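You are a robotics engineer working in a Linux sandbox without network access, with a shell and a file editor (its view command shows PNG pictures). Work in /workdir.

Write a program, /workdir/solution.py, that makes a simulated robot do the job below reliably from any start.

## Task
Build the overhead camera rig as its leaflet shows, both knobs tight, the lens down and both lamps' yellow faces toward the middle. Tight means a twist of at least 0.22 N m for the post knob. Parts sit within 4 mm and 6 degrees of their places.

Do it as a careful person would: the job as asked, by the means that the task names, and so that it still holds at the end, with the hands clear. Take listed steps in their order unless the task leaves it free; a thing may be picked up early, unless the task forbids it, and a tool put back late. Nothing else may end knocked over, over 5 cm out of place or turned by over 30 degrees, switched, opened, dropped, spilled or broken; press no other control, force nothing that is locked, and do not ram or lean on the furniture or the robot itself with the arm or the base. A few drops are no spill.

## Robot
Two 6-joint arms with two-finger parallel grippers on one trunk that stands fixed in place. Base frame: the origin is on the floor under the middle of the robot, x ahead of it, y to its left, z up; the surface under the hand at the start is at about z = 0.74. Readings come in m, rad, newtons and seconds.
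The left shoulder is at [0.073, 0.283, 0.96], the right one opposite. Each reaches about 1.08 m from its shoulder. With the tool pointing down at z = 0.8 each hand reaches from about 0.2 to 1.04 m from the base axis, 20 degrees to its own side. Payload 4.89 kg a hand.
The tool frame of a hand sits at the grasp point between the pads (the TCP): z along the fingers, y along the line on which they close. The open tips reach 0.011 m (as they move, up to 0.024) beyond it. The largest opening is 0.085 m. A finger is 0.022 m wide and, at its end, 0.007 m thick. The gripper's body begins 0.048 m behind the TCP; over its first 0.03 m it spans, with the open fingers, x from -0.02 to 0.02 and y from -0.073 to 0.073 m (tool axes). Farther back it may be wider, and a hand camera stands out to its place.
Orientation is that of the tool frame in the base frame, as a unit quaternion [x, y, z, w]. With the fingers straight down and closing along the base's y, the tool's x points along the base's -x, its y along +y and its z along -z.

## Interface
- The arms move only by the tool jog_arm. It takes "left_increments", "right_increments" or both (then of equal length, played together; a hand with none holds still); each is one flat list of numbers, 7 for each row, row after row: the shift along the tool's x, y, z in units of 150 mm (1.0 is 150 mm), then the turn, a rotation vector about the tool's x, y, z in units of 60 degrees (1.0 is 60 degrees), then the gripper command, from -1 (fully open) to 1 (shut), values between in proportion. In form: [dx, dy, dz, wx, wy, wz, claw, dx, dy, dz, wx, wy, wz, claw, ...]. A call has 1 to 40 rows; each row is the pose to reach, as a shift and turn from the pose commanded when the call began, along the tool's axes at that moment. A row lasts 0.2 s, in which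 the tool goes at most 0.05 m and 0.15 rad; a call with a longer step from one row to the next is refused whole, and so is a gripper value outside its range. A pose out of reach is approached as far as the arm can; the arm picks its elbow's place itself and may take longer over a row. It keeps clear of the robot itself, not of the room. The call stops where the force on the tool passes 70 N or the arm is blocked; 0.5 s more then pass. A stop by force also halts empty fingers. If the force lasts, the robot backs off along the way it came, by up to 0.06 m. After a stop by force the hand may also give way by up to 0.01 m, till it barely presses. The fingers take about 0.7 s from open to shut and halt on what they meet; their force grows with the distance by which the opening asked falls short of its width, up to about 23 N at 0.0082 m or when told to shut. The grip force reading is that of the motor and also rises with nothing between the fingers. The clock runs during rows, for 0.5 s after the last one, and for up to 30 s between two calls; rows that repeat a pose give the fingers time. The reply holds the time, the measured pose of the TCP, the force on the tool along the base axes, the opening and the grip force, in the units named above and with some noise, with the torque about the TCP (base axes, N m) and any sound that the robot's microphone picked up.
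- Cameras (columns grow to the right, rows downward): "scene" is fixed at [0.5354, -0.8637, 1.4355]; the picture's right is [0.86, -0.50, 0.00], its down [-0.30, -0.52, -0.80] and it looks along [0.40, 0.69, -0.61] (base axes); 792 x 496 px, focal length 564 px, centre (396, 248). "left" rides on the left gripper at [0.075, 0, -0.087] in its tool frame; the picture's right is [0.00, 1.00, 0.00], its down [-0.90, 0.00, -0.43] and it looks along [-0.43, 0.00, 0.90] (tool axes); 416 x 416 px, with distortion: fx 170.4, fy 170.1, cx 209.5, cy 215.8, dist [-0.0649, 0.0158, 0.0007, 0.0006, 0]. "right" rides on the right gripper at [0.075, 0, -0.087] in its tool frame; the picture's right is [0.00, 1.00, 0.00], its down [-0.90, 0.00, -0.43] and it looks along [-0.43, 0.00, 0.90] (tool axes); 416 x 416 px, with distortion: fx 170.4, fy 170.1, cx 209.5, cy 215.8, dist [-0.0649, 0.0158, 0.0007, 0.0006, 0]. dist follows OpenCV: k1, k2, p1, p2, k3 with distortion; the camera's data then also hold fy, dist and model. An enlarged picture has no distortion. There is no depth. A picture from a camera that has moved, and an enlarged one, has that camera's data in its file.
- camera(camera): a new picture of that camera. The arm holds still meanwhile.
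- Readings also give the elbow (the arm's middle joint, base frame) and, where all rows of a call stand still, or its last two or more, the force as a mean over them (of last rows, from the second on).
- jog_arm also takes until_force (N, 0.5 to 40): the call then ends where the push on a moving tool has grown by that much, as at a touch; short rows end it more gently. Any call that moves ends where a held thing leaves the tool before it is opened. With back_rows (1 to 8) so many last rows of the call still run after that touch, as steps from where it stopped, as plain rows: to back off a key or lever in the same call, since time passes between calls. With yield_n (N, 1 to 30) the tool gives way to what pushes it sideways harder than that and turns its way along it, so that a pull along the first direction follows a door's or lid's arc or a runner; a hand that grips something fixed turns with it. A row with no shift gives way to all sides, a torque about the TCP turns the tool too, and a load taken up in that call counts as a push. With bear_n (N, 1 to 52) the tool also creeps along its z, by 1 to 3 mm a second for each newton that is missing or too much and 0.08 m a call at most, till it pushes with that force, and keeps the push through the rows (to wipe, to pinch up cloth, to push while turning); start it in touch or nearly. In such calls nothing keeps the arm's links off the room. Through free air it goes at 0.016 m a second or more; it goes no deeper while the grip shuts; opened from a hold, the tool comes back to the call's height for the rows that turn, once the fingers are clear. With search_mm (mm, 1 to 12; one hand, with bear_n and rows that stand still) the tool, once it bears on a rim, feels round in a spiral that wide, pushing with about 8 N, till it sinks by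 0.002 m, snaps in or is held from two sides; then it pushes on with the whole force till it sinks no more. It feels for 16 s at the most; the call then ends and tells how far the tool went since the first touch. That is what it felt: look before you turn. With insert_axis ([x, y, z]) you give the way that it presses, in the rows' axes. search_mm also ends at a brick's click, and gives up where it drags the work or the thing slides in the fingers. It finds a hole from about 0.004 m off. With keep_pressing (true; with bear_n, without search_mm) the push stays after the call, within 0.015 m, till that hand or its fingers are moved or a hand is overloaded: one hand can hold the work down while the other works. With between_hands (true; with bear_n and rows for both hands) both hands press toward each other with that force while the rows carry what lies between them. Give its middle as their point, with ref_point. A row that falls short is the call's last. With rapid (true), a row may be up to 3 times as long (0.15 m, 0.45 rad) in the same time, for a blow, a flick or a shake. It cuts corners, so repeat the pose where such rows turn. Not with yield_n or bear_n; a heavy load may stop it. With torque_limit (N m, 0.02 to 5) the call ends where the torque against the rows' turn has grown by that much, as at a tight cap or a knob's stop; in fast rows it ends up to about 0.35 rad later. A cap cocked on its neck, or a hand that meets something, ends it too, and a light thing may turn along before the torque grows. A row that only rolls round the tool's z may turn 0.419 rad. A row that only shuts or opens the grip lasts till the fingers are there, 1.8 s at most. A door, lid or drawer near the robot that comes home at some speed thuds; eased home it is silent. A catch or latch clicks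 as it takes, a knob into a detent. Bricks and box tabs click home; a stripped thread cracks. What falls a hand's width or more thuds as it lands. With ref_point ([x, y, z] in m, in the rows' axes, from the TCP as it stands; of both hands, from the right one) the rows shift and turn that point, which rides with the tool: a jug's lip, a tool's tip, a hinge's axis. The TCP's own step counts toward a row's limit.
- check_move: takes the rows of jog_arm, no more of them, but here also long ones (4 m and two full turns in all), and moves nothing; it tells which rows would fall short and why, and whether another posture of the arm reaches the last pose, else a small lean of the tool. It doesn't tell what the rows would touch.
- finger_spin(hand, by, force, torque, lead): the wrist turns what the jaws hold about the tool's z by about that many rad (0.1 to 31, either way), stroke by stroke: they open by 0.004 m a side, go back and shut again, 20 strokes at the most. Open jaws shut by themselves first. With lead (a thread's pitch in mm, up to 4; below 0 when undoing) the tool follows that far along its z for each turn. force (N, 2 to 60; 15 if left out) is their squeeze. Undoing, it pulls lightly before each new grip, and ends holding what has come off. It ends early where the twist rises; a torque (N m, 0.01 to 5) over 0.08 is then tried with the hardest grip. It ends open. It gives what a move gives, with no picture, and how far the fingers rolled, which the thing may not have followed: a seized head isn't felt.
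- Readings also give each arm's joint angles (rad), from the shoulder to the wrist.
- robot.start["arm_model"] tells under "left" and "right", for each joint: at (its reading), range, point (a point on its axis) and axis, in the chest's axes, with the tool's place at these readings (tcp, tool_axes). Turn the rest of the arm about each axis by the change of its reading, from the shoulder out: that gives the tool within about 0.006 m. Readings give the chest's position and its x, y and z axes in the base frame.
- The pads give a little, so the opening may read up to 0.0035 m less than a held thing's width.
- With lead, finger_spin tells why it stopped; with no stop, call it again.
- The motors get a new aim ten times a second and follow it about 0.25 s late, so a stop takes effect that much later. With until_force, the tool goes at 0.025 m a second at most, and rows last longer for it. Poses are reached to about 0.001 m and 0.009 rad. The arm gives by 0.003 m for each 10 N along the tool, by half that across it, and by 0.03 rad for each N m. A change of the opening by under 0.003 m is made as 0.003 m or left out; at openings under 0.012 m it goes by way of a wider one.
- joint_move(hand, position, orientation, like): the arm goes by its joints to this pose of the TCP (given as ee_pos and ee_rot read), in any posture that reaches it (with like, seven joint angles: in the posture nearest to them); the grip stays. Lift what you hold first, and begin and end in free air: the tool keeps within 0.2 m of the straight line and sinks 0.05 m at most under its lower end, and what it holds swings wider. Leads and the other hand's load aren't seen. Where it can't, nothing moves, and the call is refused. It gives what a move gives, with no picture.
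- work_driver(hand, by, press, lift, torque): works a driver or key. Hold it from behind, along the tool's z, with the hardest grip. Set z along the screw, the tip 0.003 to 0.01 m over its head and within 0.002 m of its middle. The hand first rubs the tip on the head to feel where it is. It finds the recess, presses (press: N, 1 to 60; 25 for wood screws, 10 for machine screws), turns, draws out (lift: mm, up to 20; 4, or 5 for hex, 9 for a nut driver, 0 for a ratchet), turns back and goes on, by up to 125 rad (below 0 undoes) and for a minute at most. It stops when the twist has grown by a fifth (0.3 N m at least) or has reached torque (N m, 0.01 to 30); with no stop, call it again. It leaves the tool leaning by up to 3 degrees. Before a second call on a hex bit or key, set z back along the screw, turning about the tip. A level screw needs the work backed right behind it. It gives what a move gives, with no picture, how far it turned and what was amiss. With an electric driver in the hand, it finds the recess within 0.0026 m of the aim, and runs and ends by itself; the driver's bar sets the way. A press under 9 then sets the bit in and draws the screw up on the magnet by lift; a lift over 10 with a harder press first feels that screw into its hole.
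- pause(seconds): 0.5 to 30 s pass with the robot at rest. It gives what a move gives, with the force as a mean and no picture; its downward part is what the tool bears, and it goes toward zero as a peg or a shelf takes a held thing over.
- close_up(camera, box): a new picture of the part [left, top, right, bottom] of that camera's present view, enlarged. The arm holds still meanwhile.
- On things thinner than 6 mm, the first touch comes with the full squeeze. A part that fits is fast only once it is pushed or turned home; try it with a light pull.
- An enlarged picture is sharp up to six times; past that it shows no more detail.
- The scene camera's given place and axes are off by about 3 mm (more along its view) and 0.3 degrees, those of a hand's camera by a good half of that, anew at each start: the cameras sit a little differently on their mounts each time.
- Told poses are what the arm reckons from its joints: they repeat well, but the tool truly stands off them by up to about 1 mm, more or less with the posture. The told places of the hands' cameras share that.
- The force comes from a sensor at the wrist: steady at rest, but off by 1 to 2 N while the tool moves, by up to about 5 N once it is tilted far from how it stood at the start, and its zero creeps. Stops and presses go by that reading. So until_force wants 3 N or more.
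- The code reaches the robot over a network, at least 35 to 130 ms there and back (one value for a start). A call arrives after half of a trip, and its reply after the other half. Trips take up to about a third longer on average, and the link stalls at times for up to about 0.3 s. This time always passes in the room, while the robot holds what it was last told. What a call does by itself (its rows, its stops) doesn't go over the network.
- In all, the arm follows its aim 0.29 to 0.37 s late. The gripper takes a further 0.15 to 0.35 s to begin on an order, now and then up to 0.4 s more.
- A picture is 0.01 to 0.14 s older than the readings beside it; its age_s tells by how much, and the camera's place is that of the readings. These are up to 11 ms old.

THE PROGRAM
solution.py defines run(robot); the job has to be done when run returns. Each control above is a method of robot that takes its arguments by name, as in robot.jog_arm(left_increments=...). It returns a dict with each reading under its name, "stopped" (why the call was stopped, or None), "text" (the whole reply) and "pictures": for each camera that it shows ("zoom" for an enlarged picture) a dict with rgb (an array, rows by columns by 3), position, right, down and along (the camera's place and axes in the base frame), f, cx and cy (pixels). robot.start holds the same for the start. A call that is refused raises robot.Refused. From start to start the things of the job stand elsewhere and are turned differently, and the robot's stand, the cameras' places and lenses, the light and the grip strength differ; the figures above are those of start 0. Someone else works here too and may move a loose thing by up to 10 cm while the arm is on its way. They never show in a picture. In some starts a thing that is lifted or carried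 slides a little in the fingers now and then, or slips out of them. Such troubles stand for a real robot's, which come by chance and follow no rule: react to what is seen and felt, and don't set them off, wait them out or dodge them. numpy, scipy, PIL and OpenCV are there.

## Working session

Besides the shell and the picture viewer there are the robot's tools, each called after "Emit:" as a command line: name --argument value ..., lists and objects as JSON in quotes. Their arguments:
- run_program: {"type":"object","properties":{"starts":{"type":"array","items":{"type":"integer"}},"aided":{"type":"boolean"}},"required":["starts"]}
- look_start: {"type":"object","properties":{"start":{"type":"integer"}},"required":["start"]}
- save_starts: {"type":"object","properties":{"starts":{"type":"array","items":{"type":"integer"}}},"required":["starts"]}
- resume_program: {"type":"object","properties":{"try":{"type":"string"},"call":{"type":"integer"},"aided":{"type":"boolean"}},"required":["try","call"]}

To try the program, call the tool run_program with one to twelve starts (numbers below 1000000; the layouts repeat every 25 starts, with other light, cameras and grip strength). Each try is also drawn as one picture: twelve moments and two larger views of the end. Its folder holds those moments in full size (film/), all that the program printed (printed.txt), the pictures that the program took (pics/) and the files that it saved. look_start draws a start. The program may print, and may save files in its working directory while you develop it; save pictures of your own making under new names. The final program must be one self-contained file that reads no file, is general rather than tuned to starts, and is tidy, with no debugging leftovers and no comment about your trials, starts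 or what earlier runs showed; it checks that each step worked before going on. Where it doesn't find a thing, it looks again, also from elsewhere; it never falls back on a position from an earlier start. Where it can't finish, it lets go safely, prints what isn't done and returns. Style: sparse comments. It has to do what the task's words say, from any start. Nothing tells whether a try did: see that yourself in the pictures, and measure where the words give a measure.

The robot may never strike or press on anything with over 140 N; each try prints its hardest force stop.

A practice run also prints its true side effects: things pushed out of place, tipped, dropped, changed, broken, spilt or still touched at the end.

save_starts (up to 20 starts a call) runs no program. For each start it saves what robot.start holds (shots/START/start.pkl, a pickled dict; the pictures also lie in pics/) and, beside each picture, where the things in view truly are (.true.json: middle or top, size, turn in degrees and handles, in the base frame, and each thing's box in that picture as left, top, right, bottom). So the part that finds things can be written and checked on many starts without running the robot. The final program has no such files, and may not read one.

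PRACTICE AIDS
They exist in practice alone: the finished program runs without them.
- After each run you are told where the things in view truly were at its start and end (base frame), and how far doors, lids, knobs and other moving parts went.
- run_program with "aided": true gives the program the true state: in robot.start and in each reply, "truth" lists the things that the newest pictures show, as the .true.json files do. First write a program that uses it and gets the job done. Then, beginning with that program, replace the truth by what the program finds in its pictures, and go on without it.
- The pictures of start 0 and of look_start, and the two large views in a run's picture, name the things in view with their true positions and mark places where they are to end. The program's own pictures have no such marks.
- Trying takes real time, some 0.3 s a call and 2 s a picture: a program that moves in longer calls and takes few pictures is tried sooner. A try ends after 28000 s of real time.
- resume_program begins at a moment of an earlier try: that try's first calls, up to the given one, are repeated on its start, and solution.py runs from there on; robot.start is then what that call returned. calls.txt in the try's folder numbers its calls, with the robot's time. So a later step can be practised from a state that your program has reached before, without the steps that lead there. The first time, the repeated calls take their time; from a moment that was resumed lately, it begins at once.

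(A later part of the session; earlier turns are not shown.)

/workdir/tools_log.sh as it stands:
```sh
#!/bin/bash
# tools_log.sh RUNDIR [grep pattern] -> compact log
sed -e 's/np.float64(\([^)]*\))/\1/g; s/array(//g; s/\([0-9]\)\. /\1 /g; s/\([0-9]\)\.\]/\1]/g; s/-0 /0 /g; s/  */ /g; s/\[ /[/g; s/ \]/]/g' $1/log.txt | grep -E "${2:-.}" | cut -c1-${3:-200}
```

View /workdir/runs/032_start17/film.png

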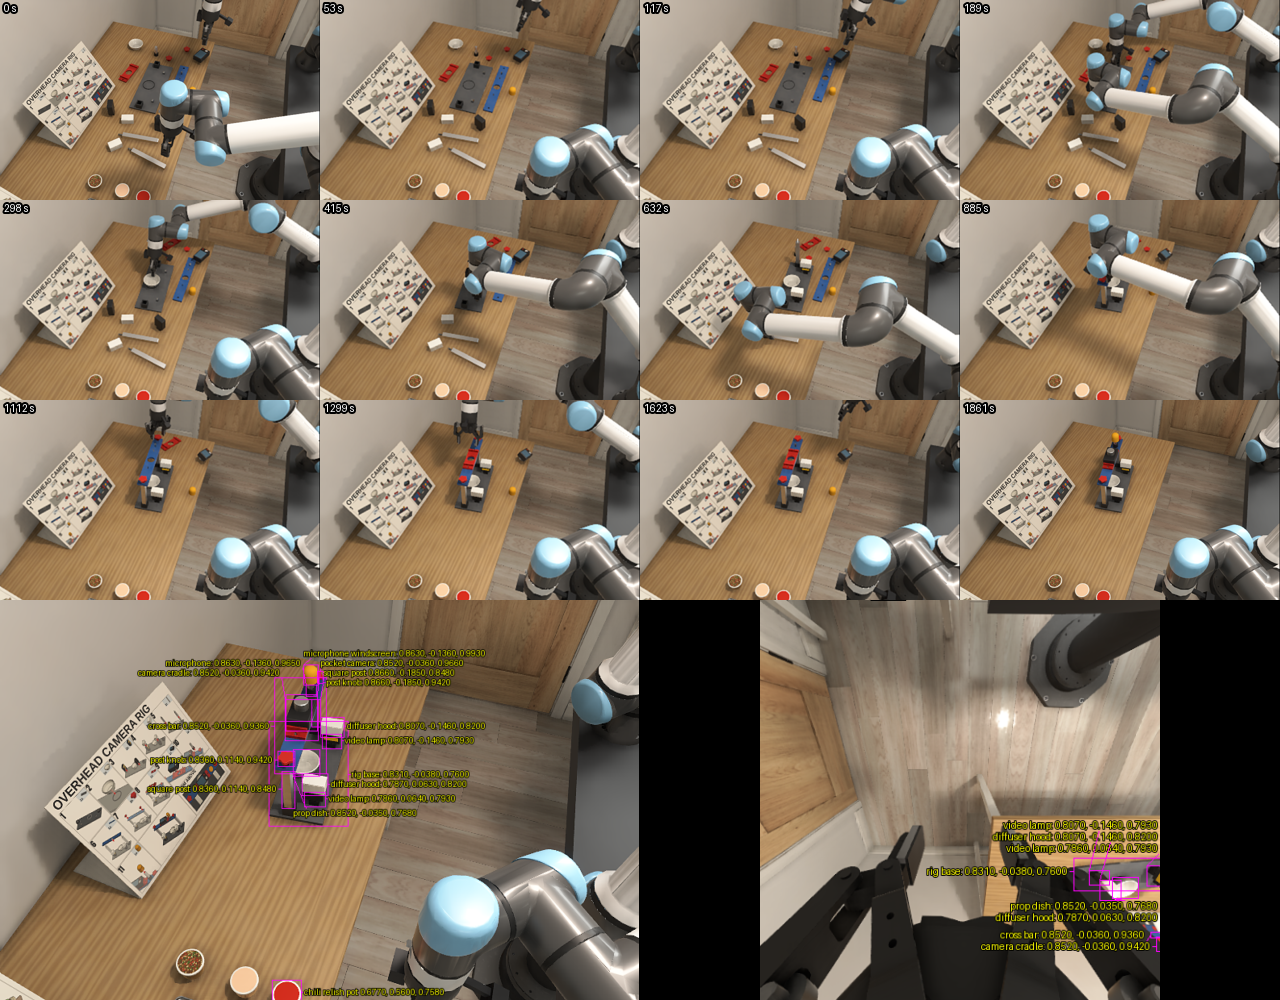

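```bash
cd /workdir && python3 tools_fits.py runs/032 /tmp/o.png 17:588 17:706 17:849 17:894 && ./tools_log.sh runs/032_start17 . 170 | grep -n -i "camera\|bar\|PRINT" | head -30
```

```text
2:[48] BLOCKER bar 1.0299
3:[54] loose bar [0.01, 0.01] [-2.7 12.4 -0.2 0 0 -70.9]
4:[54] PRINT Trouble: the bar is not where it was
5:[100] rough [('bar', 0.65, [691.9, -141.4, 754.3]), [-0., -0., 1]))]
6:[110] found [('bar', 0.68, [692 , -141.6, 753.2]), [-0., 0., 1]))]
99:[403] MOUNT bar 0.4 -1 lean [20, 20] t 665.4
102:[418] loose bar [0.56, 0.46] [1 0.4 0.7 0 0 1.5]
109:[442] fixed bar 0.83 1090 [0.6 -0.4 -0.4 0.4 0.4 2.9] [0.1 0.1 0.2]
110:[442] VERIFY bar 0.83 [0.6 -0.4 -0.4] 0.2
151:[553] fixed bar 0.73 1126 [-2.3 -0.3 0.1 -1 -3.9 -1.4] [0.1 0.1 0.2]
161:[578] MOUNT camera 0.41 -1 lean [20, 20] t 1297.6
163:[588] loose camera [0.03, 0.03] [-6.5 6.1 0.3 0 0 261]
164:[588] PRINT Trouble: the camera is not where it was
166:[634] rough [('camera', 0.34, [620.3, -330 , 789.2]), [0.4, 0.3, -0.9]))]
167:[654] found [('camera', 0.34, [620.4, -330.3, 788.4]), [0.3, 0.4, -0.9]))]
168:[654] STAGE camera inf
169:[654] CLEAR camera
170:[654] PRINT Trouble: the camera cannot be taken as it lies
172:[700] STAGE camera 2.0356
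173:[706] loose camera [0.38, 0.09] [0.9 0.7 0.4 -2.4 -11.7 -5.3]
176:[712] PRINT Trouble: the fingers did not get the camera
178:[761] STAGE camera 2.0527
179:[767] loose camera [0.39, 0.08] [0.5 -0.4 0.4 13.1 8.1 1.8]
182:[773] PRINT Trouble: the fingers did not get the camera
184:[822] STAGE camera 2.9885
185:[828] loose camera [0.32, 0.02] [-0.9 -1.4 -0.1 -2.9 9.3 5.8]
192:[849] loose camera [0.35, 0.08] [0.1 -0.2 -0.2 0 0 3.8]
193:[849] MOUNT camera 1.14 1 lean [50, 40] t 1673.9
195:[860] loose camera [0.2, 0.12] [1.7 0 0.1 0 0 8.9]
205:[894] fixed camera 0.45 951 [0 -0.1 -0.4 4.5 -3 3.5] [0.1 0.1 0.2]
```

```bash
cd /workdir && cat src/45_detect.py src/40_fit.py
```

```text
# ---------------------------------------------------------------- finding parts by colour and outline

COLOURS = ("wood", "red", "yellow", "blue", "pale", "grey", "dark")
CELL = 4 * MM
PLATE = 12 * MM
LEVELS = np.array([4, 10, 17, 25, 35, 48, 63, 76]) * MM
AREA = np.array([[0.54, -0.76], [1.34, 0.68]])
EASIEST_FIRST = ("base", "bar", "camera", "dish", "cradle", "knob", "windscreen", "hood", "post", "lamp", "microphone")


def tones(view):
    light = np.log(view.smooth(0.8) + 8)
    return np.dstack([light[..., 0] - light[..., 1], light[..., 1] - light[..., 2], light[..., 1]])


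def wood_tone(views):
    """The commonest warm hue in the pictures, with its usual brightness."""
    pixels = np.vstack([tones(view)[::4, ::4].reshape(-1, 3) for view in views])
    pixels = pixels[(pixels[:, 0] + pixels[:, 1] > 0.38) & (pixels[:, 2] > 3.8)]
    for spread in (0.2, 0.1, 0.05):
        pixels = pixels[norm(pixels[:, :2] - np.median(pixels[:, :2], axis=0)) < spread]
    return np.median(pixels, axis=0)


def colours(view):
    if view.labels is None:
        red, yellow, light = np.moveaxis(tones(view) - view.wood, 2, 0)
        wood = (np.abs(red) < 0.08) & (np.abs(yellow) < 0.11) & (light > -0.9) & (light < 0.45)
        tests = [wood, red > 0.35, yellow > 0.3, red < -0.38, light > -0.05, light > -0.62]
        view.labels = np.select(tests, range(len(tests)), len(tests)).astype(np.uint8)
    return view.labels


def bases_among(parts):
    return [part for part in parts if part.kind.name == "base"]


def past_plate(views, parts):
    """The pictures with the base's plate counted as table, so that what has fallen onto it shows."""
    views = [copy(view) for view in views]
    for base, view in itertools.product(bases_among(parts), views):
        view.labels = colours(view) * ~(view.mask([base.body], 2) & painted(colours(view), ("grey",)))
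        view.floor = base.kind.shape.solids[0]
    return views


def painted(labels, paint):
    return np.array([name in paint for name in COLOURS])[labels]


def gather(view, image, points):
    """Which points lie in the picture, and the image's values there."""
    uv = np.vstack([np.round(view.project(some)).astype(np.int16) for some in np.array_split(points, 1 + len(points) // 30000)])
    inside = np.flatnonzero(view.inside(uv, 0)).astype(np.int32)
    return inside, image[uv[inside, 1], uv[inside, 0]]


class Volume:
    """For cells just above the table: what each picture shows there."""

    def __init__(self, views, table, bases):
        self.axes = [np.arange(low, high, CELL) for low, high in AREA.T]
        cells = np.stack(np.meshgrid(*self.axes, TABLE + LEVELS, indexing="ij"), axis=-1, dtype=np.float32)
        self.floors = [(0.0, table.covers(cells[:, :, 0], 5 * MM))]
        self.floors += [(PLATE, base.kind.shape.distance(apply(inverse(base.T), cells[:, :, 0])) < 5 * MM) for base in bases]
        self.size = cells.shape[:3]
        self.views = views
        self.pixels = [gather(view, np.arange(view.size.prod(), dtype=np.int32).reshape(view.size[::-1]),
                              cells.reshape(-1, 3)) for view in views]
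        self.share = None

    def count(self, known):
        """The share of the pictures that show each colour in a cell, where no known part is in the way."""
        votes = np.zeros((len(COLOURS) + 1, np.prod(self.size)), np.uint8)
        for view, (inside, pixel) in zip(self.views, self.pixels):
            labels = np.where(view.mask(view.blinds + [part.body for part in known], 2), len(COLOURS), colours(view))
            votes[labels.ravel()[pixel], inside] += 1
        seen = votes[:-1].sum(0, np.float32)
        self.share = (votes[:-1] / np.maximum(seen, 1.5)).reshape(-1, *self.size)
        self.share[0][seen.reshape(self.size) == 0] = 0.2

    def mean(self, cube, probes, yaw, spots):
        offset = np.round(apply(flat(0, 0, 0, yaw), probes)[:, :2] / CELL).astype(int)
        i, j = (np.clip(spots[:, None, k] + offset[:, k], 0, self.size[k] - 1) for k in (0, 1))
        return cube[i, j, np.searchsorted(LEVELS, probes[:, 2] - 1e-6)].mean(1)

    def propose(self, kind, rest, height, area):
        """Poses at which the part's colours fill its body and the table shows round it."""
        T = shifted(kind.resting(rest), Z * height)
        reach = np.abs(apply(T, kind.shape.corners)[:, :2]).max(0) + 14 * MM
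        probes = np.stack(np.meshgrid(*[np.arange(-r, r, 2 * MM) for r in reach], LEVELS, indexing="ij"), axis=-1)
        local = apply(inverse(T), probes)
        gap = kind.shape.distance(local)
        under = np.minimum.accumulate(gap[..., ::-1], axis=2)[..., ::-1]
        shuffled = np.random.default_rng(0).permutation
        outer = shuffled(probes[(under > 7 * MM) & (under < 12 * MM)])[:60]
        zones = [(sum(self.share[COLOURS.index(name)] for name in paint),
                  shuffled(probes[(gap < -1.5 * MM) & (local[..., 2] > low * MM) & (local[..., 2] < high * MM)])[:60])
                 for paint, low, high in kind.zones or [(kind.paint, 0, 200)]]
        free = np.minimum(self.share[0] * 2.5, 1)
        near = ndimage.maximum_filter(zones[0][0].max(2), 13) > 0.5
        spots = np.argwhere(near & area)
        whole = 2 * np.pi if kind.zones else np.pi
        yaws = [0.0] if kind.turns > 4 and abs(T[2, 2]) > 0.9 else np.arange(0, whole, 9 * MM / norm(reach))
        best, turn = np.zeros((2, *self.size[:2]))
        for yaw in yaws:
            at = spots[self.mean(zones[0][0], zones[0][1][:8], yaw, spots) > 0.35]
            filled = np.prod([self.mean(*zone, yaw, at) for zone in zones], axis=0) ** (2 / len(zones))
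            score = filled * self.mean(free, outer, yaw, at)
            better = score > best[tuple(at.T)]
            best[tuple(at[better].T)], turn[tuple(at[better].T)] = score[better], yaw
        tops = np.argwhere((best == ndimage.maximum_filter(best, 9)) & (best > max(0.05, 0.3 * best.max())))
        tops = tops[np.argsort(-best[tuple(tops.T)])[:8]]
        return [flat(self.axes[0][i], self.axes[1][j], TABLE, turn[i, j]) @ T for i, j in tops]


def views_of(kind, T, views, most=6):
    """The pictures that show the most of a part."""
    points = apply(T, kind.shape.balls[:, :3])
    shown = [np.mean(view.inside(view.project(points), 6) & ~view.hidden(points))
             / norm(points.mean(0) - view.eye) for view in views]
    return [views[k] for k in np.argsort(shown)[::-1][:most] if shown[k] > 0.25 * max(shown)]


def colour_match(kind, T, views, others=()):
    """How well the part's paint fills its outline and ends there, and how well its marks show (-1 to 1)."""
    fill, rim, marks = np.zeros(2), np.zeros(2), np.zeros(2)
    for view in views:
        labels = colours(view)
        paint = painted(labels, kind.paint)
        shown = ~view.mask([*view.blinds, *others], 1)
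        grow = max(1, round(1.5 * MM * view.f[0] / norm(apply(T, kind.middle) - view.eye)))
        body = [(kind.shape, T)]
        inner, outer = view.mask(body) & shown, view.mask(body, 4 * grow) & ~view.mask(body, grow) & shown
        fill += np.sum(paint[inner] + 0.5 * (~paint[inner] & (labels[inner] > 0))), inner.sum()
        rim += np.sum((labels[outer] == 0) + 0.6 * (~paint[outer] & (labels[outer] > 0))), outer.sum()
        for colour, points in kind.marks:
            points = points[~kind.shape.hides(apply(inverse(T), view.eye), points, 0.0)]
            points = apply(T, points)
            label = gather(view, labels, points[~view.hidden(points, others)])[1]
            marks += np.sum(np.where(label == COLOURS.index(colour), 1, -1)), len(label)
    return fill[0] / (fill[1] + 1), rim[0] / (rim[1] + 1), marks[0] / (marks[1] + 6)


def rated(kind, fit, views, others):
    fill, rim, marks = colour_match(kind, fit.T, views, others)
    return Part(kind, fit.T, fit.score * (fit.count > 20) * fill * rim * (1 + 0.3 * marks))


def fit_resting(kind, T, views, others=(), span=6 * MM, flips=True, rise=0.7 * MM, tilt=1e-4):
    """Fits a part that lies on a level, either way round where that makes a difference; the better one first."""
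    extent = T[:3, :3] * (kind.shape.bounds[1] - kind.middle)
    long = extent[:2, np.argmax(norm(extent[:2].T))]
    frame = flat(*apply(T, kind.middle), np.arctan2(long[1], long[0]))
    spun = kind.turns == ROUND and abs(T[2, 2]) > 0.9
    turn = 0 if spun else np.pi / 5 if kind.turns == 5 else min(1.5 * span / norm(long), 0.5)
    sigmas = [0.02, 0.02, rise, tilt, tilt, 1e-4 if spun else 0.5]
    starts = [T]
    if flips and (kind.turns == 1 or abs(T[2, 2]) < 0.9):
        starts.append(frame @ flat(0, 0, 0, np.pi) @ inverse(frame) @ T)
    found = []
    for start in starts:
        slim = kind.name in ("post", "bar")
        fit = fit_edges(kind.shape, start, views, frame, [0 if slim else span, span, 0, 0, 0, turn], sigmas, others)
        if slim:
            along = fit.T @ inverse(start) @ frame
            fit = fit_edges(kind.shape, fit.T, views, along, [span + 25 * MM, 0, 0, 0, 0, 0], sigmas, others)
        found.append(rated(kind, fit, views, others))
    return sorted(found, key=lambda part: -part.score)


def fit_leaning(kind, T, views, others):
    """Fits a part that may lie any way on others, by ever smaller random moves from a pose."""
    chance, shape = np.random.default_rng(0), kind.shape
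    probes = kind.middle + 0.92 * (chance.permutation(shape.corners)[:80] - kind.middle)
    paints = [np.where(view.mask([*view.blinds, *others]), 0.6, painted(colours(view), kind.paint)).astype(np.float32) for view in views]
    sizes = np.repeat([7 * MM, min(0.4, 0.014 / norm(shape.bounds[1] - kind.middle))], 3)
    for size in 0.8 ** np.arange(10):
        frame = pose(None, apply(T, kind.middle))
        poses = frame @ twist(np.vstack([np.zeros(6), chance.normal(0, size * sizes, (500, 6))])) @ inverse(frame) @ T
        low = apply(poses, shape.corners)[..., 2].min(1) - TABLE
        poses[:, 2, 3] += np.clip(low, 0, 0.025) - low
        votes, fill = np.zeros((2, len(poses)))
        for view, paint in zip(views, paints):
            pixels = size * 3 * MM * view.f[0] / norm(frame[:3, 3] - view.eye)
            votes += edge_votes(view, poses, *visible_edges(shape, T, view, others, most=80), np.clip(round(pixels), 1, 6))
            fill += sample(paint, view.project(apply(poses, probes))).mean(1)
        T = poses[np.argmax(votes * fill ** 6)]
    part = rated(kind, refine_edges(shape, T, views, frame, [4 * MM] * 3 + [0.1] * 3, others), views, others)
    part.askew = True
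    return part


def overlap(a, b):
    return any(other.kind.shape.distance(apply(inverse(other.T) @ one.T, one.kind.shape.balls[:, :3])).min() < -2 * MM
               for one, other in ((a, b), (b, a)))


def detect(views, table, wanted, known, toppled=False):
    """The best matches for a list of kinds, clear of the known parts and of each other."""
    views = past_plate(views, known)
    volume = Volume(views, table, bases_among(known))
    taken, missing = [], list(wanted)
    for least in (0.4, 0.22):
        for kind in [KINDS[name] for name in EASIEST_FIRST if KINDS[name] in missing]:
            volume.count(known + taken)
            others = [part.body for part in known + taken]
            guesses = []
            for rest, floor in itertools.product(kind.rests if toppled else kind.rests[:1], volume.floors):
                poses = [(T, views_of(kind, T, views)) for T in volume.propose(kind, rest, *floor)]
                matches = [(np.prod(colour_match(kind, T, best, others)[:2]), T, best) for T, best in poses]
                guesses += sorted(matches, key=lambda guess: -guess[0])[:8 if rest is kind.rests[0] else 3]
            found = []
            for match, T, best in sorted(guesses, key=lambda guess: -guess[0]):
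                sure = [part for part in found if part.score > 0.45]
                if match < 0.25 or (len(sure) >= missing.count(kind) and not toppled):
                    break
                if toppled or not any(overlap(Part(kind, T), other) for other in sure):
                    found.append(fit_resting(kind, T, best, others)[0])
            if toppled and sum(part.score > 0.5 for part in found) < missing.count(kind):
                for _, T, best in sorted(guesses, key=lambda guess: -guess[0])[:6]:
                    found.append(fit_leaning(kind, T, best, others))
                    found[-1].score *= 0.85
            for part in sorted(found, key=lambda part: -part.score):
                if kind in missing and part.score > least and not any(overlap(part, other) for other in known + taken):
                    taken.append(part)
                    missing.remove(kind)
    return taken


class Table:
    """The top's outline, and how far each place lies from the things on it that are no parts of the rig."""
    STEP = 10 * MM

    def __init__(self):
        axes = [np.arange(low, high, self.STEP) for low, high in AREA.T] + [TABLE + np.arange(0.005, 0.34, self.STEP)]
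        self.cells = np.stack(np.meshgrid(*axes, indexing="ij"), axis=-1)
        self.gaps = np.ones(self.cells.shape[:3])
        self.front, self.back = AREA[:, 0]
        self.sides = None

    def map_outline(self, views):
        floor = self.cells[:, :, 0].reshape(-1, 3) * [1, 1, 0] + Z * TABLE
        wood, seen = np.zeros((2, len(floor)))
        for view in views:
            inside, label = gather(view, np.where(view.mask(view.blinds, 2), -1, colours(view).astype(int)), floor)
            wood[inside] += label == 0
            seen[inside] += label >= 0
        top = ndimage.binary_opening((wood > 0.7 * seen).reshape(self.cells.shape[:2]), np.ones((4, 4)))
        corners = floor[top.ravel(), :2]
        self.sides = ConvexHull(corners).equations
        self.front, self.back = np.percentile(corners[:, 0], [0.5, 99.5]) + [-self.STEP, self.STEP]

    def inside(self, points):
        return self.STEP / 2 - (points[..., :2] @ self.sides[:, :2].T + self.sides[:, 2]).max(-1)

    def covers(self, points, margin=0.0):
        return self.inside(points) > margin

    def map_clutter(self, views, parts):
        points = self.cells.reshape(-1, 3)
        wood, other = np.zeros((2, len(points)))
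        for view in views:
            masked = view.mask(view.blinds + [part.body for part in parts], 4)
            inside, label = gather(view, np.where(masked, -1, colours(view).astype(int)), points)
            wood[inside] += label == 0
            other[inside] += label > 0
        wood, other = wood.reshape(self.gaps.shape), other.reshape(self.gaps.shape)
        foot = (other[..., 0] >= 2) & (wood[..., 0] < 0.25 * other[..., 0]) & self.covers(self.cells[:, :, 0], self.STEP)
        foot = ndimage.binary_opening(foot, np.ones((2, 2)))
        solid = np.logical_and.accumulate(wood < 0.25 * other + 0.1, axis=2) & foot[..., None]
        solid[..., 8:] = ndimage.binary_opening(solid[..., 8:], np.ones((3, 3, 1)))
        solid[..., :4] |= ndimage.binary_dilation(foot)[..., None]
        self.gaps = (ndimage.distance_transform_edt(~solid) - 0.7) * self.STEP if solid.any() else np.ones(solid.shape)

    def clutter(self, points):
        index = (points - self.cells[0, 0, 0]) / self.STEP
        above = np.maximum(points[..., 2] - self.cells[0, 0, -1, 2], 0)
        return ndimage.map_coordinates(self.gaps, np.moveaxis(index, -1, 0), order=1, mode="nearest") + above / 2

    def distance(self, points):
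        """To the top, which may be thick, to the wall behind it and to the clutter."""
        ahead, above = self.front - points[..., 0], points[..., 2] - TABLE
        top = np.hypot(np.maximum(ahead, 0), np.maximum(above, 0)) + np.minimum(np.maximum(ahead, above), 0)
        return np.minimum(np.minimum(top, self.back - points[..., 0]), self.clutter(points))


# ---------------------------------------------------------------- pictures and edge fitting

class View:
    def __init__(self, picture, camera, T=None, blinds=()):
        self.camera = camera
        self.rgb = np.ascontiguousarray(picture["rgb"])
        axes = np.stack([picture["right"], picture["down"], picture["along"]], axis=1)
        self.told = trued(pose(axes, picture["position"]))
        self.T = self.told if T is None else T
        self.f = np.array([picture["f"], picture.get("fy") or picture["f"]])
        self.centre = np.array([picture["cx"], picture["cy"]]) - 0.5
        self.dist = picture.get("dist")
        self.size = np.array(self.rgb.shape[1::-1])
        self.blinds = list(blinds)
        self.tool = None
        self.wood = None
        self.labels = None
        self.floor = None

    @property
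    def eye(self):
        return self.T[:3, 3]

    def project(self, points):
        local = (points - self.eye) @ self.T[:3, :3]
        xy = np.clip(local[..., :2] / np.maximum(local[..., 2:], 1e-3), -2.5, 2.5)
        if self.dist is not None:
            k1, k2, p1, p2, k3 = self.dist
            x, y = xy[..., 0], xy[..., 1]
            r = x * x + y * y
            gain = 1 + r * (k1 + r * (k2 + r * k3))
            xy = np.stack([x * gain + 2 * p1 * x * y + p2 * (r + 2 * x * x),
                           y * gain + p1 * (r + 2 * y * y) + 2 * p2 * x * y], axis=-1)
        return xy * self.f + self.centre

    def inside(self, uv, margin=2):
        return np.all((uv >= margin) & (uv <= self.size - 1 - margin), axis=-1)

    def hidden(self, points, bodies=()):
        out = np.zeros(len(points), bool)
        for shape, T in [*self.blinds, *bodies]:
            back = inverse(T)
            out |= shape.hides(apply(back, self.eye), apply(back, points), skin=-0.5 * MM)
        return out

    def mask(self, bodies, grow=0):
        out = np.zeros(self.size[::-1], np.uint8)
        for shape, T in bodies:
            for solid in shape.solids:
                corners = apply(T, solid.corners)
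                if solid is not self.floor and ((corners - self.eye) @ self.T[:3, 2]).max() > 0:
                    cv2.fillConvexPoly(out, cv2.convexHull(np.round(self.project(corners)).astype(np.int32)), 1)
        return (cv2.dilate(out, np.ones((2 * grow + 1, 2 * grow + 1), np.uint8)) if grow else out) > 0

    def smooth(self, blur):
        return cv2.GaussianBlur(self.rgb.astype(np.float32), (0, 0), blur)


@lru_cache(8)
def denoised(view):
    return view.smooth(0.6)


@lru_cache(8)
def slopes(view, blur):
    """The colour gradient's tensor, scaled so that a clear edge gives about one."""
    image = np.log(view.smooth(blur) + 25)
    gx, gy = (cv2.Sobel(image, cv2.CV_32F, *d, scale=blur / 8 / 0.12) for d in ((1, 0), (0, 1)))
    xx, xy, yy = (cv2.transform(product, np.ones((1, 3))) for product in (gx * gx, gx * gy, gy * gy))
    return np.dstack([xx, xy, yy]) / (xx + yy + 1)[..., None]


def sample(image, uv):
    grid = np.asarray(uv, np.float32).reshape(-1, 2)
    padded = np.zeros((-(-len(grid) // 256) * 256, 2), np.float32)
    padded[:len(grid)] = grid
    out = cv2.remap(image, padded.reshape(-1, 256, 2), None, cv2.INTER_LINEAR, borderMode=cv2.BORDER_REPLICATE)
    return out.reshape(-1, *image.shape[2:])[:len(grid)].reshape(uv.shape[:-1] + image.shape[2:])


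def visible_edges(shape, T, view, others=(), most=500):
    eye = apply(inverse(T), view.eye)
    points, tangents = shape.edges(eye)
    keep = view.inside(view.project(apply(T, points)), 4) & (norm(np.cross(tangents, unit(points - eye))) > 0.3)
    points, tangents = points[keep], tangents[keep]
    stride = 1 + len(points) // (2 * most)
    points, tangents = points[::stride], tangents[::stride]
    keep = ~shape.hides(eye, points) & ~view.hidden(apply(T, points), others)
    return points[keep], tangents[keep]


def project_edges(view, T, points, tangents):
    uv = view.project(apply(T, points))
    run = unit(view.project(apply(T, points + tangents * 0.2 * MM)) - uv)
    return uv, np.stack([-run[..., 1], run[..., 0]], axis=-1)


def edge_peaks(view, uv, normals, reach):
    """Offsets along the normals at which the colour steps, and how clear each step is (0 to 1)."""
    offsets = np.arange(-reach - 2, reach + 3, dtype=float)
    lines = uv[:, None] + offsets[:, None] * normals[:, None]
    side = np.stack([normals[:, 1], -normals[:, 0]], axis=1)[:, None]
    profile = sum(sample(denoised(view), lines + side * s) for s in (-1.5, 0, 1.5)) / 3
    step = norm(profile[:, 2:] - profile[:, :-2])
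    before, here, after = step[:, :-2], step[:, 1:-1], step[:, 2:]
    peak = (here >= before) & (here > after) & view.inside(lines[:, 2:-2], 1)
    where = offsets[2:-2] + 0.5 * (before - after) / np.minimum(before - 2 * here + after, -1e-6)
    contrast = np.maximum(here - 4, 0) / (profile[:, 2:-2].mean(2) + 40)
    return np.where(peak, where, 0), peak * contrast ** 2 / (contrast ** 2 + 0.13 ** 2)


def match_edges(view, uv, normals, spread):
    where, clear = edge_peaks(view, uv, normals, int(2.5 * spread) + 1)
    weight = clear * np.exp(-0.5 * (where / spread) ** 2)
    best = weight.argmax(1)[:, None]
    return np.take_along_axis(where, best, 1)[:, 0], np.take_along_axis(weight, best, 1)[:, 0]


def edge_jacobian(view, points, normals, frame):
    """Pixels along the normals for each small twist of the points in the given frame."""
    uv = view.project(points)
    pull = np.stack([np.sum((view.project(points + d * 1e-5) - uv) * normals, axis=1) / 1e-5
                     for d in frame[:3, :3].T], axis=1)
    return np.hstack([pull, np.cross(apply(inverse(frame), points), pull)])


@dataclass
class Fit:
    T: np.ndarray
    score: float = 0.0
    count: int = 0
    sigma: np.ndarray = field(default_factory=lambda: np.ones(6))


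def edge_votes(view, poses, points, tangents, blur):
    """For each pose, how many of the edge points lie on a like edge in the blurred picture."""
    if len(points) < 8:
        return np.zeros(len(poses))
    if len(poses) > 300:
        return np.concatenate([edge_votes(view, half, points, tangents, blur) for half in np.array_split(poses, 2)])
    uv, n = project_edges(view, poses, points, tangents)
    t = sample(slopes(view, float(blur)), uv)
    lie = t[..., 0] * n[..., 0] ** 2 + 2 * t[..., 1] * n[..., 0] * n[..., 1] + t[..., 2] * n[..., 1] ** 2
    return np.sum(lie ** 2 / (t[..., 0] + t[..., 2] + 1e-6) * view.inside(uv), axis=1)


def scan_edges(shape, T, views, frame, spans, others=(), keep=3):
    """The poses on a grid of twists in the frame whose edges lie best on the pictures' edges."""
    size = norm(apply(inverse(frame) @ T, shape.corners)).max()
    travel = np.asarray(spans) * np.repeat([1, size / 1.5], 3)
    step = next(s for s in np.arange(1.2, 30, 0.2) * MM if np.prod(2 * np.ceil(travel / s) + 1) < 2500)
    axes = [np.linspace(-span, span, 2 * int(np.ceil(way / step)) + 1) for span, way in zip(spans, travel)]
    grid = np.stack(np.meshgrid(*axes, indexing="ij"), axis=-1)
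    poses = frame @ twist(grid.reshape(-1, 6)) @ inverse(frame) @ T
    total = np.zeros(len(poses))
    for view in views:
        points, tangents = visible_edges(shape, T, view, others, most=110)
        if len(points) >= 8:
            pixels = step * view.f[0] / norm(apply(T, points).mean(0) - view.eye)
            total += edge_votes(view, poses, points, tangents, np.clip(round(pixels * 0.6), 1, 6))
    cube = total.reshape(grid.shape[:-1])
    tops = np.flatnonzero(cube == ndimage.maximum_filter(cube, 3))
    tops = tops[np.argsort(-total[tops])[:keep]]
    return poses[tops[total[tops] >= 0.75 * total[tops[0]]]]


def refine_edges(shape, T, views, frame, sigmas, others=(), prior=None, spreads=(4, 3, 2, 1.5, 1.2, 1.0)):
    """Least squares on the edges; sigmas say how far each twist in the frame may stray from the prior pose."""
    prior = T if prior is None else prior
    stiff = 1 / np.asarray(sigmas, float) ** 2
    normal, score, count = np.diag(stiff), 0.0, 0
    for turn, spread in enumerate(spreads):
        if turn % 2 == 0:
            edges = [visible_edges(shape, T, view, others) for view in views]
        normal = np.diag(stiff)
        push = -stiff * untwist(inverse(frame) @ T @ inverse(prior) @ frame)
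        score, count = 0.0, 0
        for view, (points, tangents) in zip(views, edges):
            if len(points) < 4:
                continue
            uv, normals = project_edges(view, T, points, tangents)
            offset, weight = match_edges(view, uv, normals, spread)
            J = edge_jacobian(view, apply(T, points), normals, frame)
            normal += 0.25 * J.T @ (J * weight[:, None])
            push += 0.25 * J.T @ (offset * weight)
            score, count = score + weight.sum(), count + len(weight)
        T = trued(frame @ twist(np.linalg.solve(normal, push)) @ inverse(frame) @ T)
    return Fit(T, score / max(count, 1), count, np.sqrt(np.diag(np.linalg.inv(normal))))


def fit_edges(shape, T, views, frame, spans, sigmas, others=()):
    starts = [T, *scan_edges(shape, T, views, frame, spans, others)]
    return max((refine_edges(shape, start, views, frame, sigmas, others, T) for start in starts),
               key=lambda fit: fit.score)
```

View /tmp/o.png

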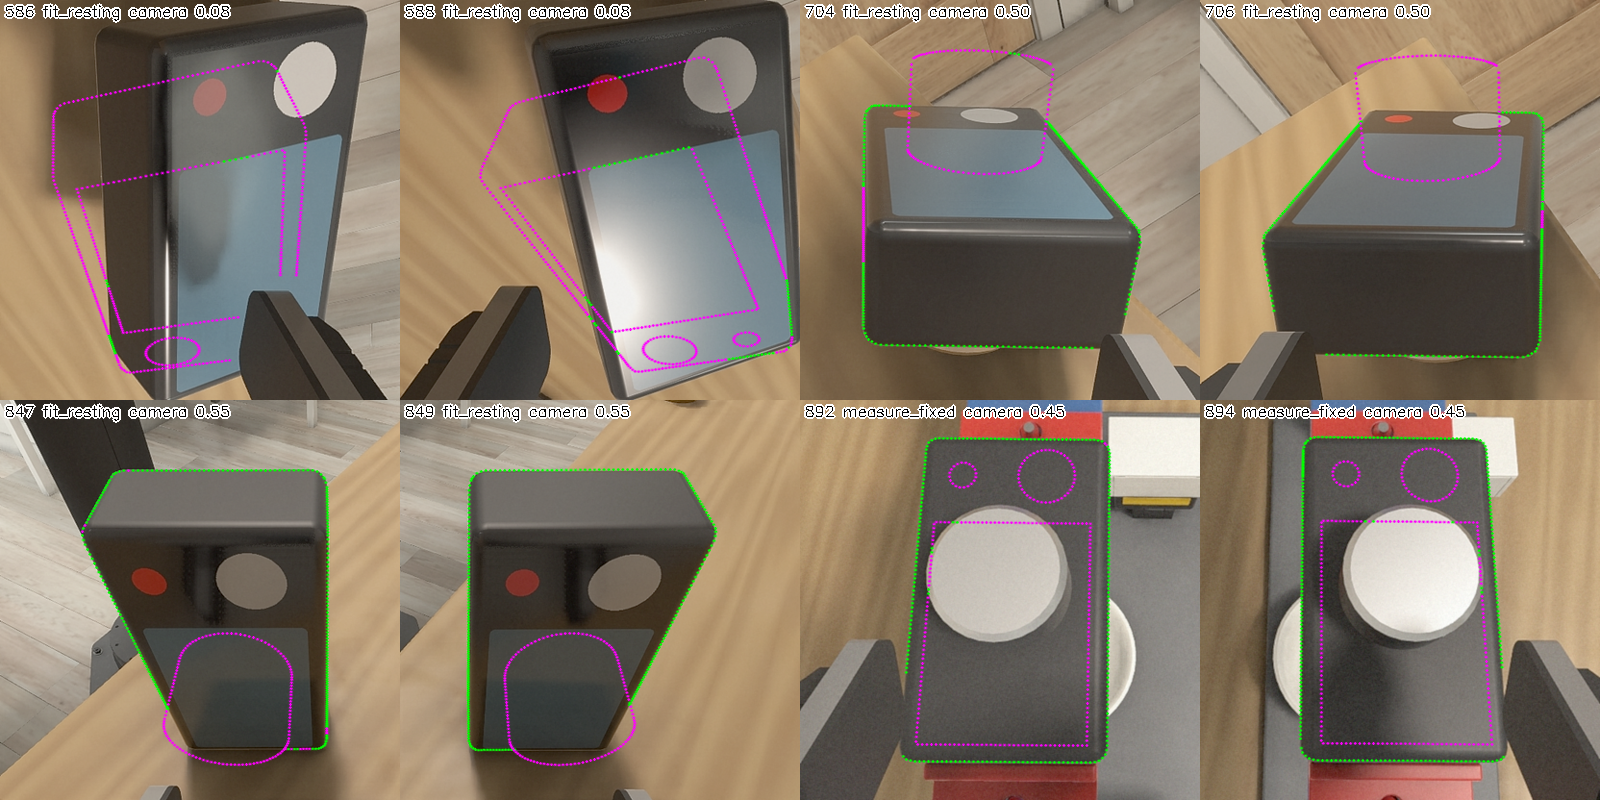

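```bash
cd /workdir && ./tools_log.sh runs/032_start13 . 150 | sed -n '1,/MOUNT dish/p' | grep -v "  load\|  last\|  grip\|set down" | head -60; echo; ./tools_log.sh runs/032_start14 . 170 | grep -B14 -A22 "did not meet" | grep -v "  last"
```

```text
[48] found 15
[48] BLOCKER bar 1.9242
[55] loose bar [0.71, 0.59] [-0.6 -0.9 -1 0 0 -0.2]
[57] last 0.85 333
[61] grip left 0.0501 0.05 [0 0.1 -0.1 1.7 1.3 3.6]
[63] load [0.77, 0.83, 0.83] [0 0 0 0 0 1] 0.0501
[64] STOP jog_arm stopped in row 5 (left hand): the held thing left the tool; the commanded pose is now the measured one
[64] PRINT Trouble: the bar has left the fingers
[112] rough [('bar', 0.71, [721.2, -146.8, 753.2]), [-0., 0., 1]))]
[122] found [('bar', 0.61, [720.6, -147.1, 753.2]), [-0., 0., 1]))]
[122] BLOCKER bar 2.4571
[129] loose bar [0.71, 0.57] [-0.8 -0.6 -0.2 0 0 -3139]
[129] BLOCKER bar 2.4818
[135] loose bar [0.9, 0.54] [-0.7 0.3 0.2 0 0 3141.2]
[135] BLOCKER bar 2.4138
[141] loose bar [0.7, 0.56] [0.8 -0.3 -0.5 0 0 -3141.3]
[141] BLOCKER bar 2.5073
[147] loose bar [0.91, 0.54] [-0.9 0.2 0.2 0 0 3141.5]
[147] BLOCKER bar 2.4166
[153] loose bar [0.71, 0.57] [0.9 -0.2 -0.1 0 0 3141.6]
[153] BLOCKER bar 2.5053
[159] loose bar [0.88, 0.53] [-1 0.3 0.3 0 0 3141.5]
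[159] BLOCKER bar 2.4094
[165] loose bar [0.71, 0.57] [1.1 -0.3 -0.1 0 0 -3141.6]
[165] BLOCKER bar 2.484
[171] loose bar [0.9, 0.53] [-1.1 0.5 -0.2 0 0 3141.3]
[171] BLOCKER bar 2.4145
[177] loose bar [0.72, 0.57] [1 -0.5 0 0 0 -3141]
[177] BLOCKER bar 2.486
[183] loose bar [0.9, 0.54] [-0.9 0.3 -0.1 0 0 3141.4]
[183] BLOCKER bar 2.4405
[189] loose bar [0.71, 0.56] [0.8 -0.2 0.1 0 0 -3141.4]
[189] BLOCKER bar 2.5048
[195] loose bar [0.91, 0.54] [-0.9 0.1 0.1 0 0 3141.3]
[195] PRINT Trouble: the base's way does not come clear
[240] BLOCKER bar 2.0104
[247] loose bar [0.72, 0.57] [1 0 -0.2 0 0 -3141.1]
[247] BLOCKER bar 2.106
[253] loose bar [0.91, 0.54] [-1 0.2 0.1 0 0 3141.1]
[253] BLOCKER bar 2.035
[259] loose bar [0.72, 0.57] [1.1 -0.3 0 0 0 -3141.3]
[259] BLOCKER bar 2.1061
[265] loose bar [0.91, 0.54] [-1.1 0.4 0.2 0 0 3141.1]
[265] BLOCKER bar 2.0086
[271] loose bar [0.72, 0.7] [1 -0.3 -0.2 0 0 0.6]
[273] last 0.84 332
[278] grip left 0.0501 0.05 [-0.1 -0.4 0.4 0.8 -1.3 2.2]
[280] load [0.82, 0.83, 0.83] [0 0 0 0 0 0.4] 0.0501
[282] load [0.81, 0.82, 0.82] [0 0 0 0 0 0.2] 0.0501
[284] load [0.79, 0.81, 0.81] [0 0 0 0 -0.2 0.1] 0.0501
[292] loose bar [0.74, 0.57] [0.5 0.6 -0.6 0 0 -0.7]
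[299] fixed base 0.66 1394 [-1.8 -0.3 -0.4 0.2 -5.2 2.5] [0.1 0 0.1]
[301] last 0.67 655
[311] fixed base 0.61 1397 [-0.9 -0.4 0.3 2.3 -2.9 1] [0.1 0.1 0.1]
[313] last 0.67 646
[318] dragged None [[6.8, -3.8, 0.1]), [6.3, 1.3, 0.2])]
[326] base 0.55 [793 -150.5 740] -83.6956
[326] FETCH post 1.6869
[333] loose post [0.58, 0.53] [-0.8 -1.3 -0.4 0 0 -0.1]
[335] last 0.85 388

[558] probe [0 0] [-0.3 -0.3 34.7 -0.7 0.4 2.1] -> 0.8 True
[565] fixed hood 0.58 620 [0.3 -0.1 0.5 -0.4 -3.4 -0.4] [0.1 0 0.1]
[565] VERIFY hood 0.58 [0.3 -0.1 0.5] 0.2
[565] MOUNT post 1.24 1 lean [30, 60] t 966.6
[571] fixed base 0.65 760 [3.1 3.3 0.1 -0.7 -5 6.4] [0.1 0 0.1]
[575] loose post [0.48, 0.46] [-0.9 -0.2 0.3 0 0 1.4]
[577] last 0.88 313
[581] grip left 0.02 0.02 [0.1 0.2 -0.5 -0.5 0.8 1.2]
[583] load [0.85, 0.89, 0.9] [0 0 0 0 0.3 0.1] 0.02
[585] load [0.7, 0.72, 0.73] [0 0 0 0 0.1 0] 0.02
[587] load [0.76, 0.75, 0.77] [0 0 0 0 0 0] 0.02
[593] probe [0 0] [0.1 -0.7 32.9 2.1 3.9 -3.6] -> 26.0 True
[594] search [1.4 -0.3 -0.3 -14 -4.1 -12.6]
[595] load SUNK [0.43, 0.52, 0.54] [-0.2 -0.1 -3.9 2.3 27.9 0.2] 0.02
[595] PRINT Trouble: the post did not meet its seat
[597] load SUNK [0.56, 0.77, 0.82] [0.1 -0.1 3.7 -4 -15.7 0.3] 0.02
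[599] load [0.74, 0.77, 0.82] [0 0 0 0 -0.1 0] 0.02
[601] load [0.74, 0.77, 0.84] [0 0 0 0 -0.1 -0.1] 0.02
[602] set down 0.0001 [-0.5 -1 1.1]
[609] loose post [0.57, 0.5] [1.2 1.7 -0.2 0 0 1.3]
[654] base seen 0.65 [1.7 -2.6 -0.7 0 0 7.3]
[654] MOUNT post 0.87 -1 lean [30, 60] t 1094.8
[660] fixed base 0.7 820 [-2.8 -0.3 1.2 -0.1 -3.8 -3.9] [0.1 0 0.1]
[664] loose post [0.6, 0.56] [-1.8 -0.1 -0.6 0 0 -1.6]
[666] last 0.86 369
[674] grip right 0.02 0.02 [-0.3 0.3 0.2 -0.8 2.5 -3.2]
[676] load [0.89, 0.9, 0.92] [0 0 0 0 -0.3 0.4] 0.02
[678] load [0.78, 0.78, 0.77] [0 0 0 -0.3 -0.1 0] 0.02
[680] load [0.82, 0.83, 0.83] [0 0 0 -0.5 -0.2 0] 0.02
[684] probe [0 0] [0.2 -0.6 33.6 -1.3 1.9 -2.8] -> 0.9 True
[691] fixed post 0.58 938 [-0.7 -0.2 0.5 -0.2 2.3 -0.3] [0.2 0.1 0.2]
[691] VERIFY post 0.58 [-0.7 -0.2 0.5] 0.1
[691] MOUNT post 1.13 1 lean [20, 70] t 1169.1
[698] fixed base 0.54 748 [-0.1 1.1 1.3 1.5 -4.8 -2.2] [0.1 0 0]
[702] loose post [0.55, 0.52] [-0.9 -0.1 -0.2 0 0 -0.3]
[704] last 0.78 388
[712] grip left 0.02 0.02 [0.5 0.2 -0.2 0.6 -8.9 0.8]
```

```bash
cd /workdir && python3 tools_fits.py runs/032 /tmp/o.png 13:129 13:135 13:271 14:595; sed -n 30,70p tools_fits.py | cut -c1-220
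```

```text
            uv,n=project_edges(v,T,P,t);o,w=match_edges(v,uv,n,1.0)
            for (a,b),ww in zip((uv+.5)*scale-.5,w): cv2.circle(im,(int(round(a*8)),int(round(b*8))),6,(0,255,0) if ww>.4 else (255,0,255),-1,cv2.LINE_AA,3)
    label=f"{v.number} {e['why']} {e['kind']} {e['score']:.2f}" if e else str(v.number)
    cv2.putText(im,label,(4,16),0,.5,(255,255,255),3);cv2.putText(im,label,(4,16),0,.5,(0,0,0),1)
    return im
def grid(ims,cols,out):
    h=max(i.shape[0] for i in ims);w=max(i.shape[1] for i in ims)
    S=np.zeros((h*(-(-len(ims)//cols)),w*cols,3),np.uint8)
    for k,i in enumerate(ims): S[k//cols*h:k//cols*h+i.shape[0],k%cols*w:k%cols*w+i.shape[1]]=i
    cv2.imwrite(out,S[...,::-1])
if __name__=='__main__':
    import os
    if os.path.exists(sys.argv[2]): os.remove(sys.argv[2])
    items=[]; runs={}
    for a in sys.argv[3:]:
        folder=sys.argv[1]
        if ':' in a: s,a=a.split(':'); folder+='_start'+s
        D=runs[folder]=runs.get(folder) or load_run(folder)
        c=int(''.join(ch for ch in a if ch.isdigit()))
        es=[e for e in D['fits'] if c-2<=e['call']<=c]
        if not es: print('none',a); continue
        last=max(e['call'] for e in es); e=max((e for e in es if e['call']==last),key=lambda e:e['score'])
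        items+=[(D['view'][n],e,'r' in a,e['prior'] if 'p' in a else None) for n in (e['views'][-1:] if 'o' in a else e['views'])]
    size=520 if len(items)<=6 else 400
    grid([show(v,e,size,raw,T) for v,e,raw,T in items],min(len(items),3 if len(items)<=6 else 4),sys.argv[2])
```

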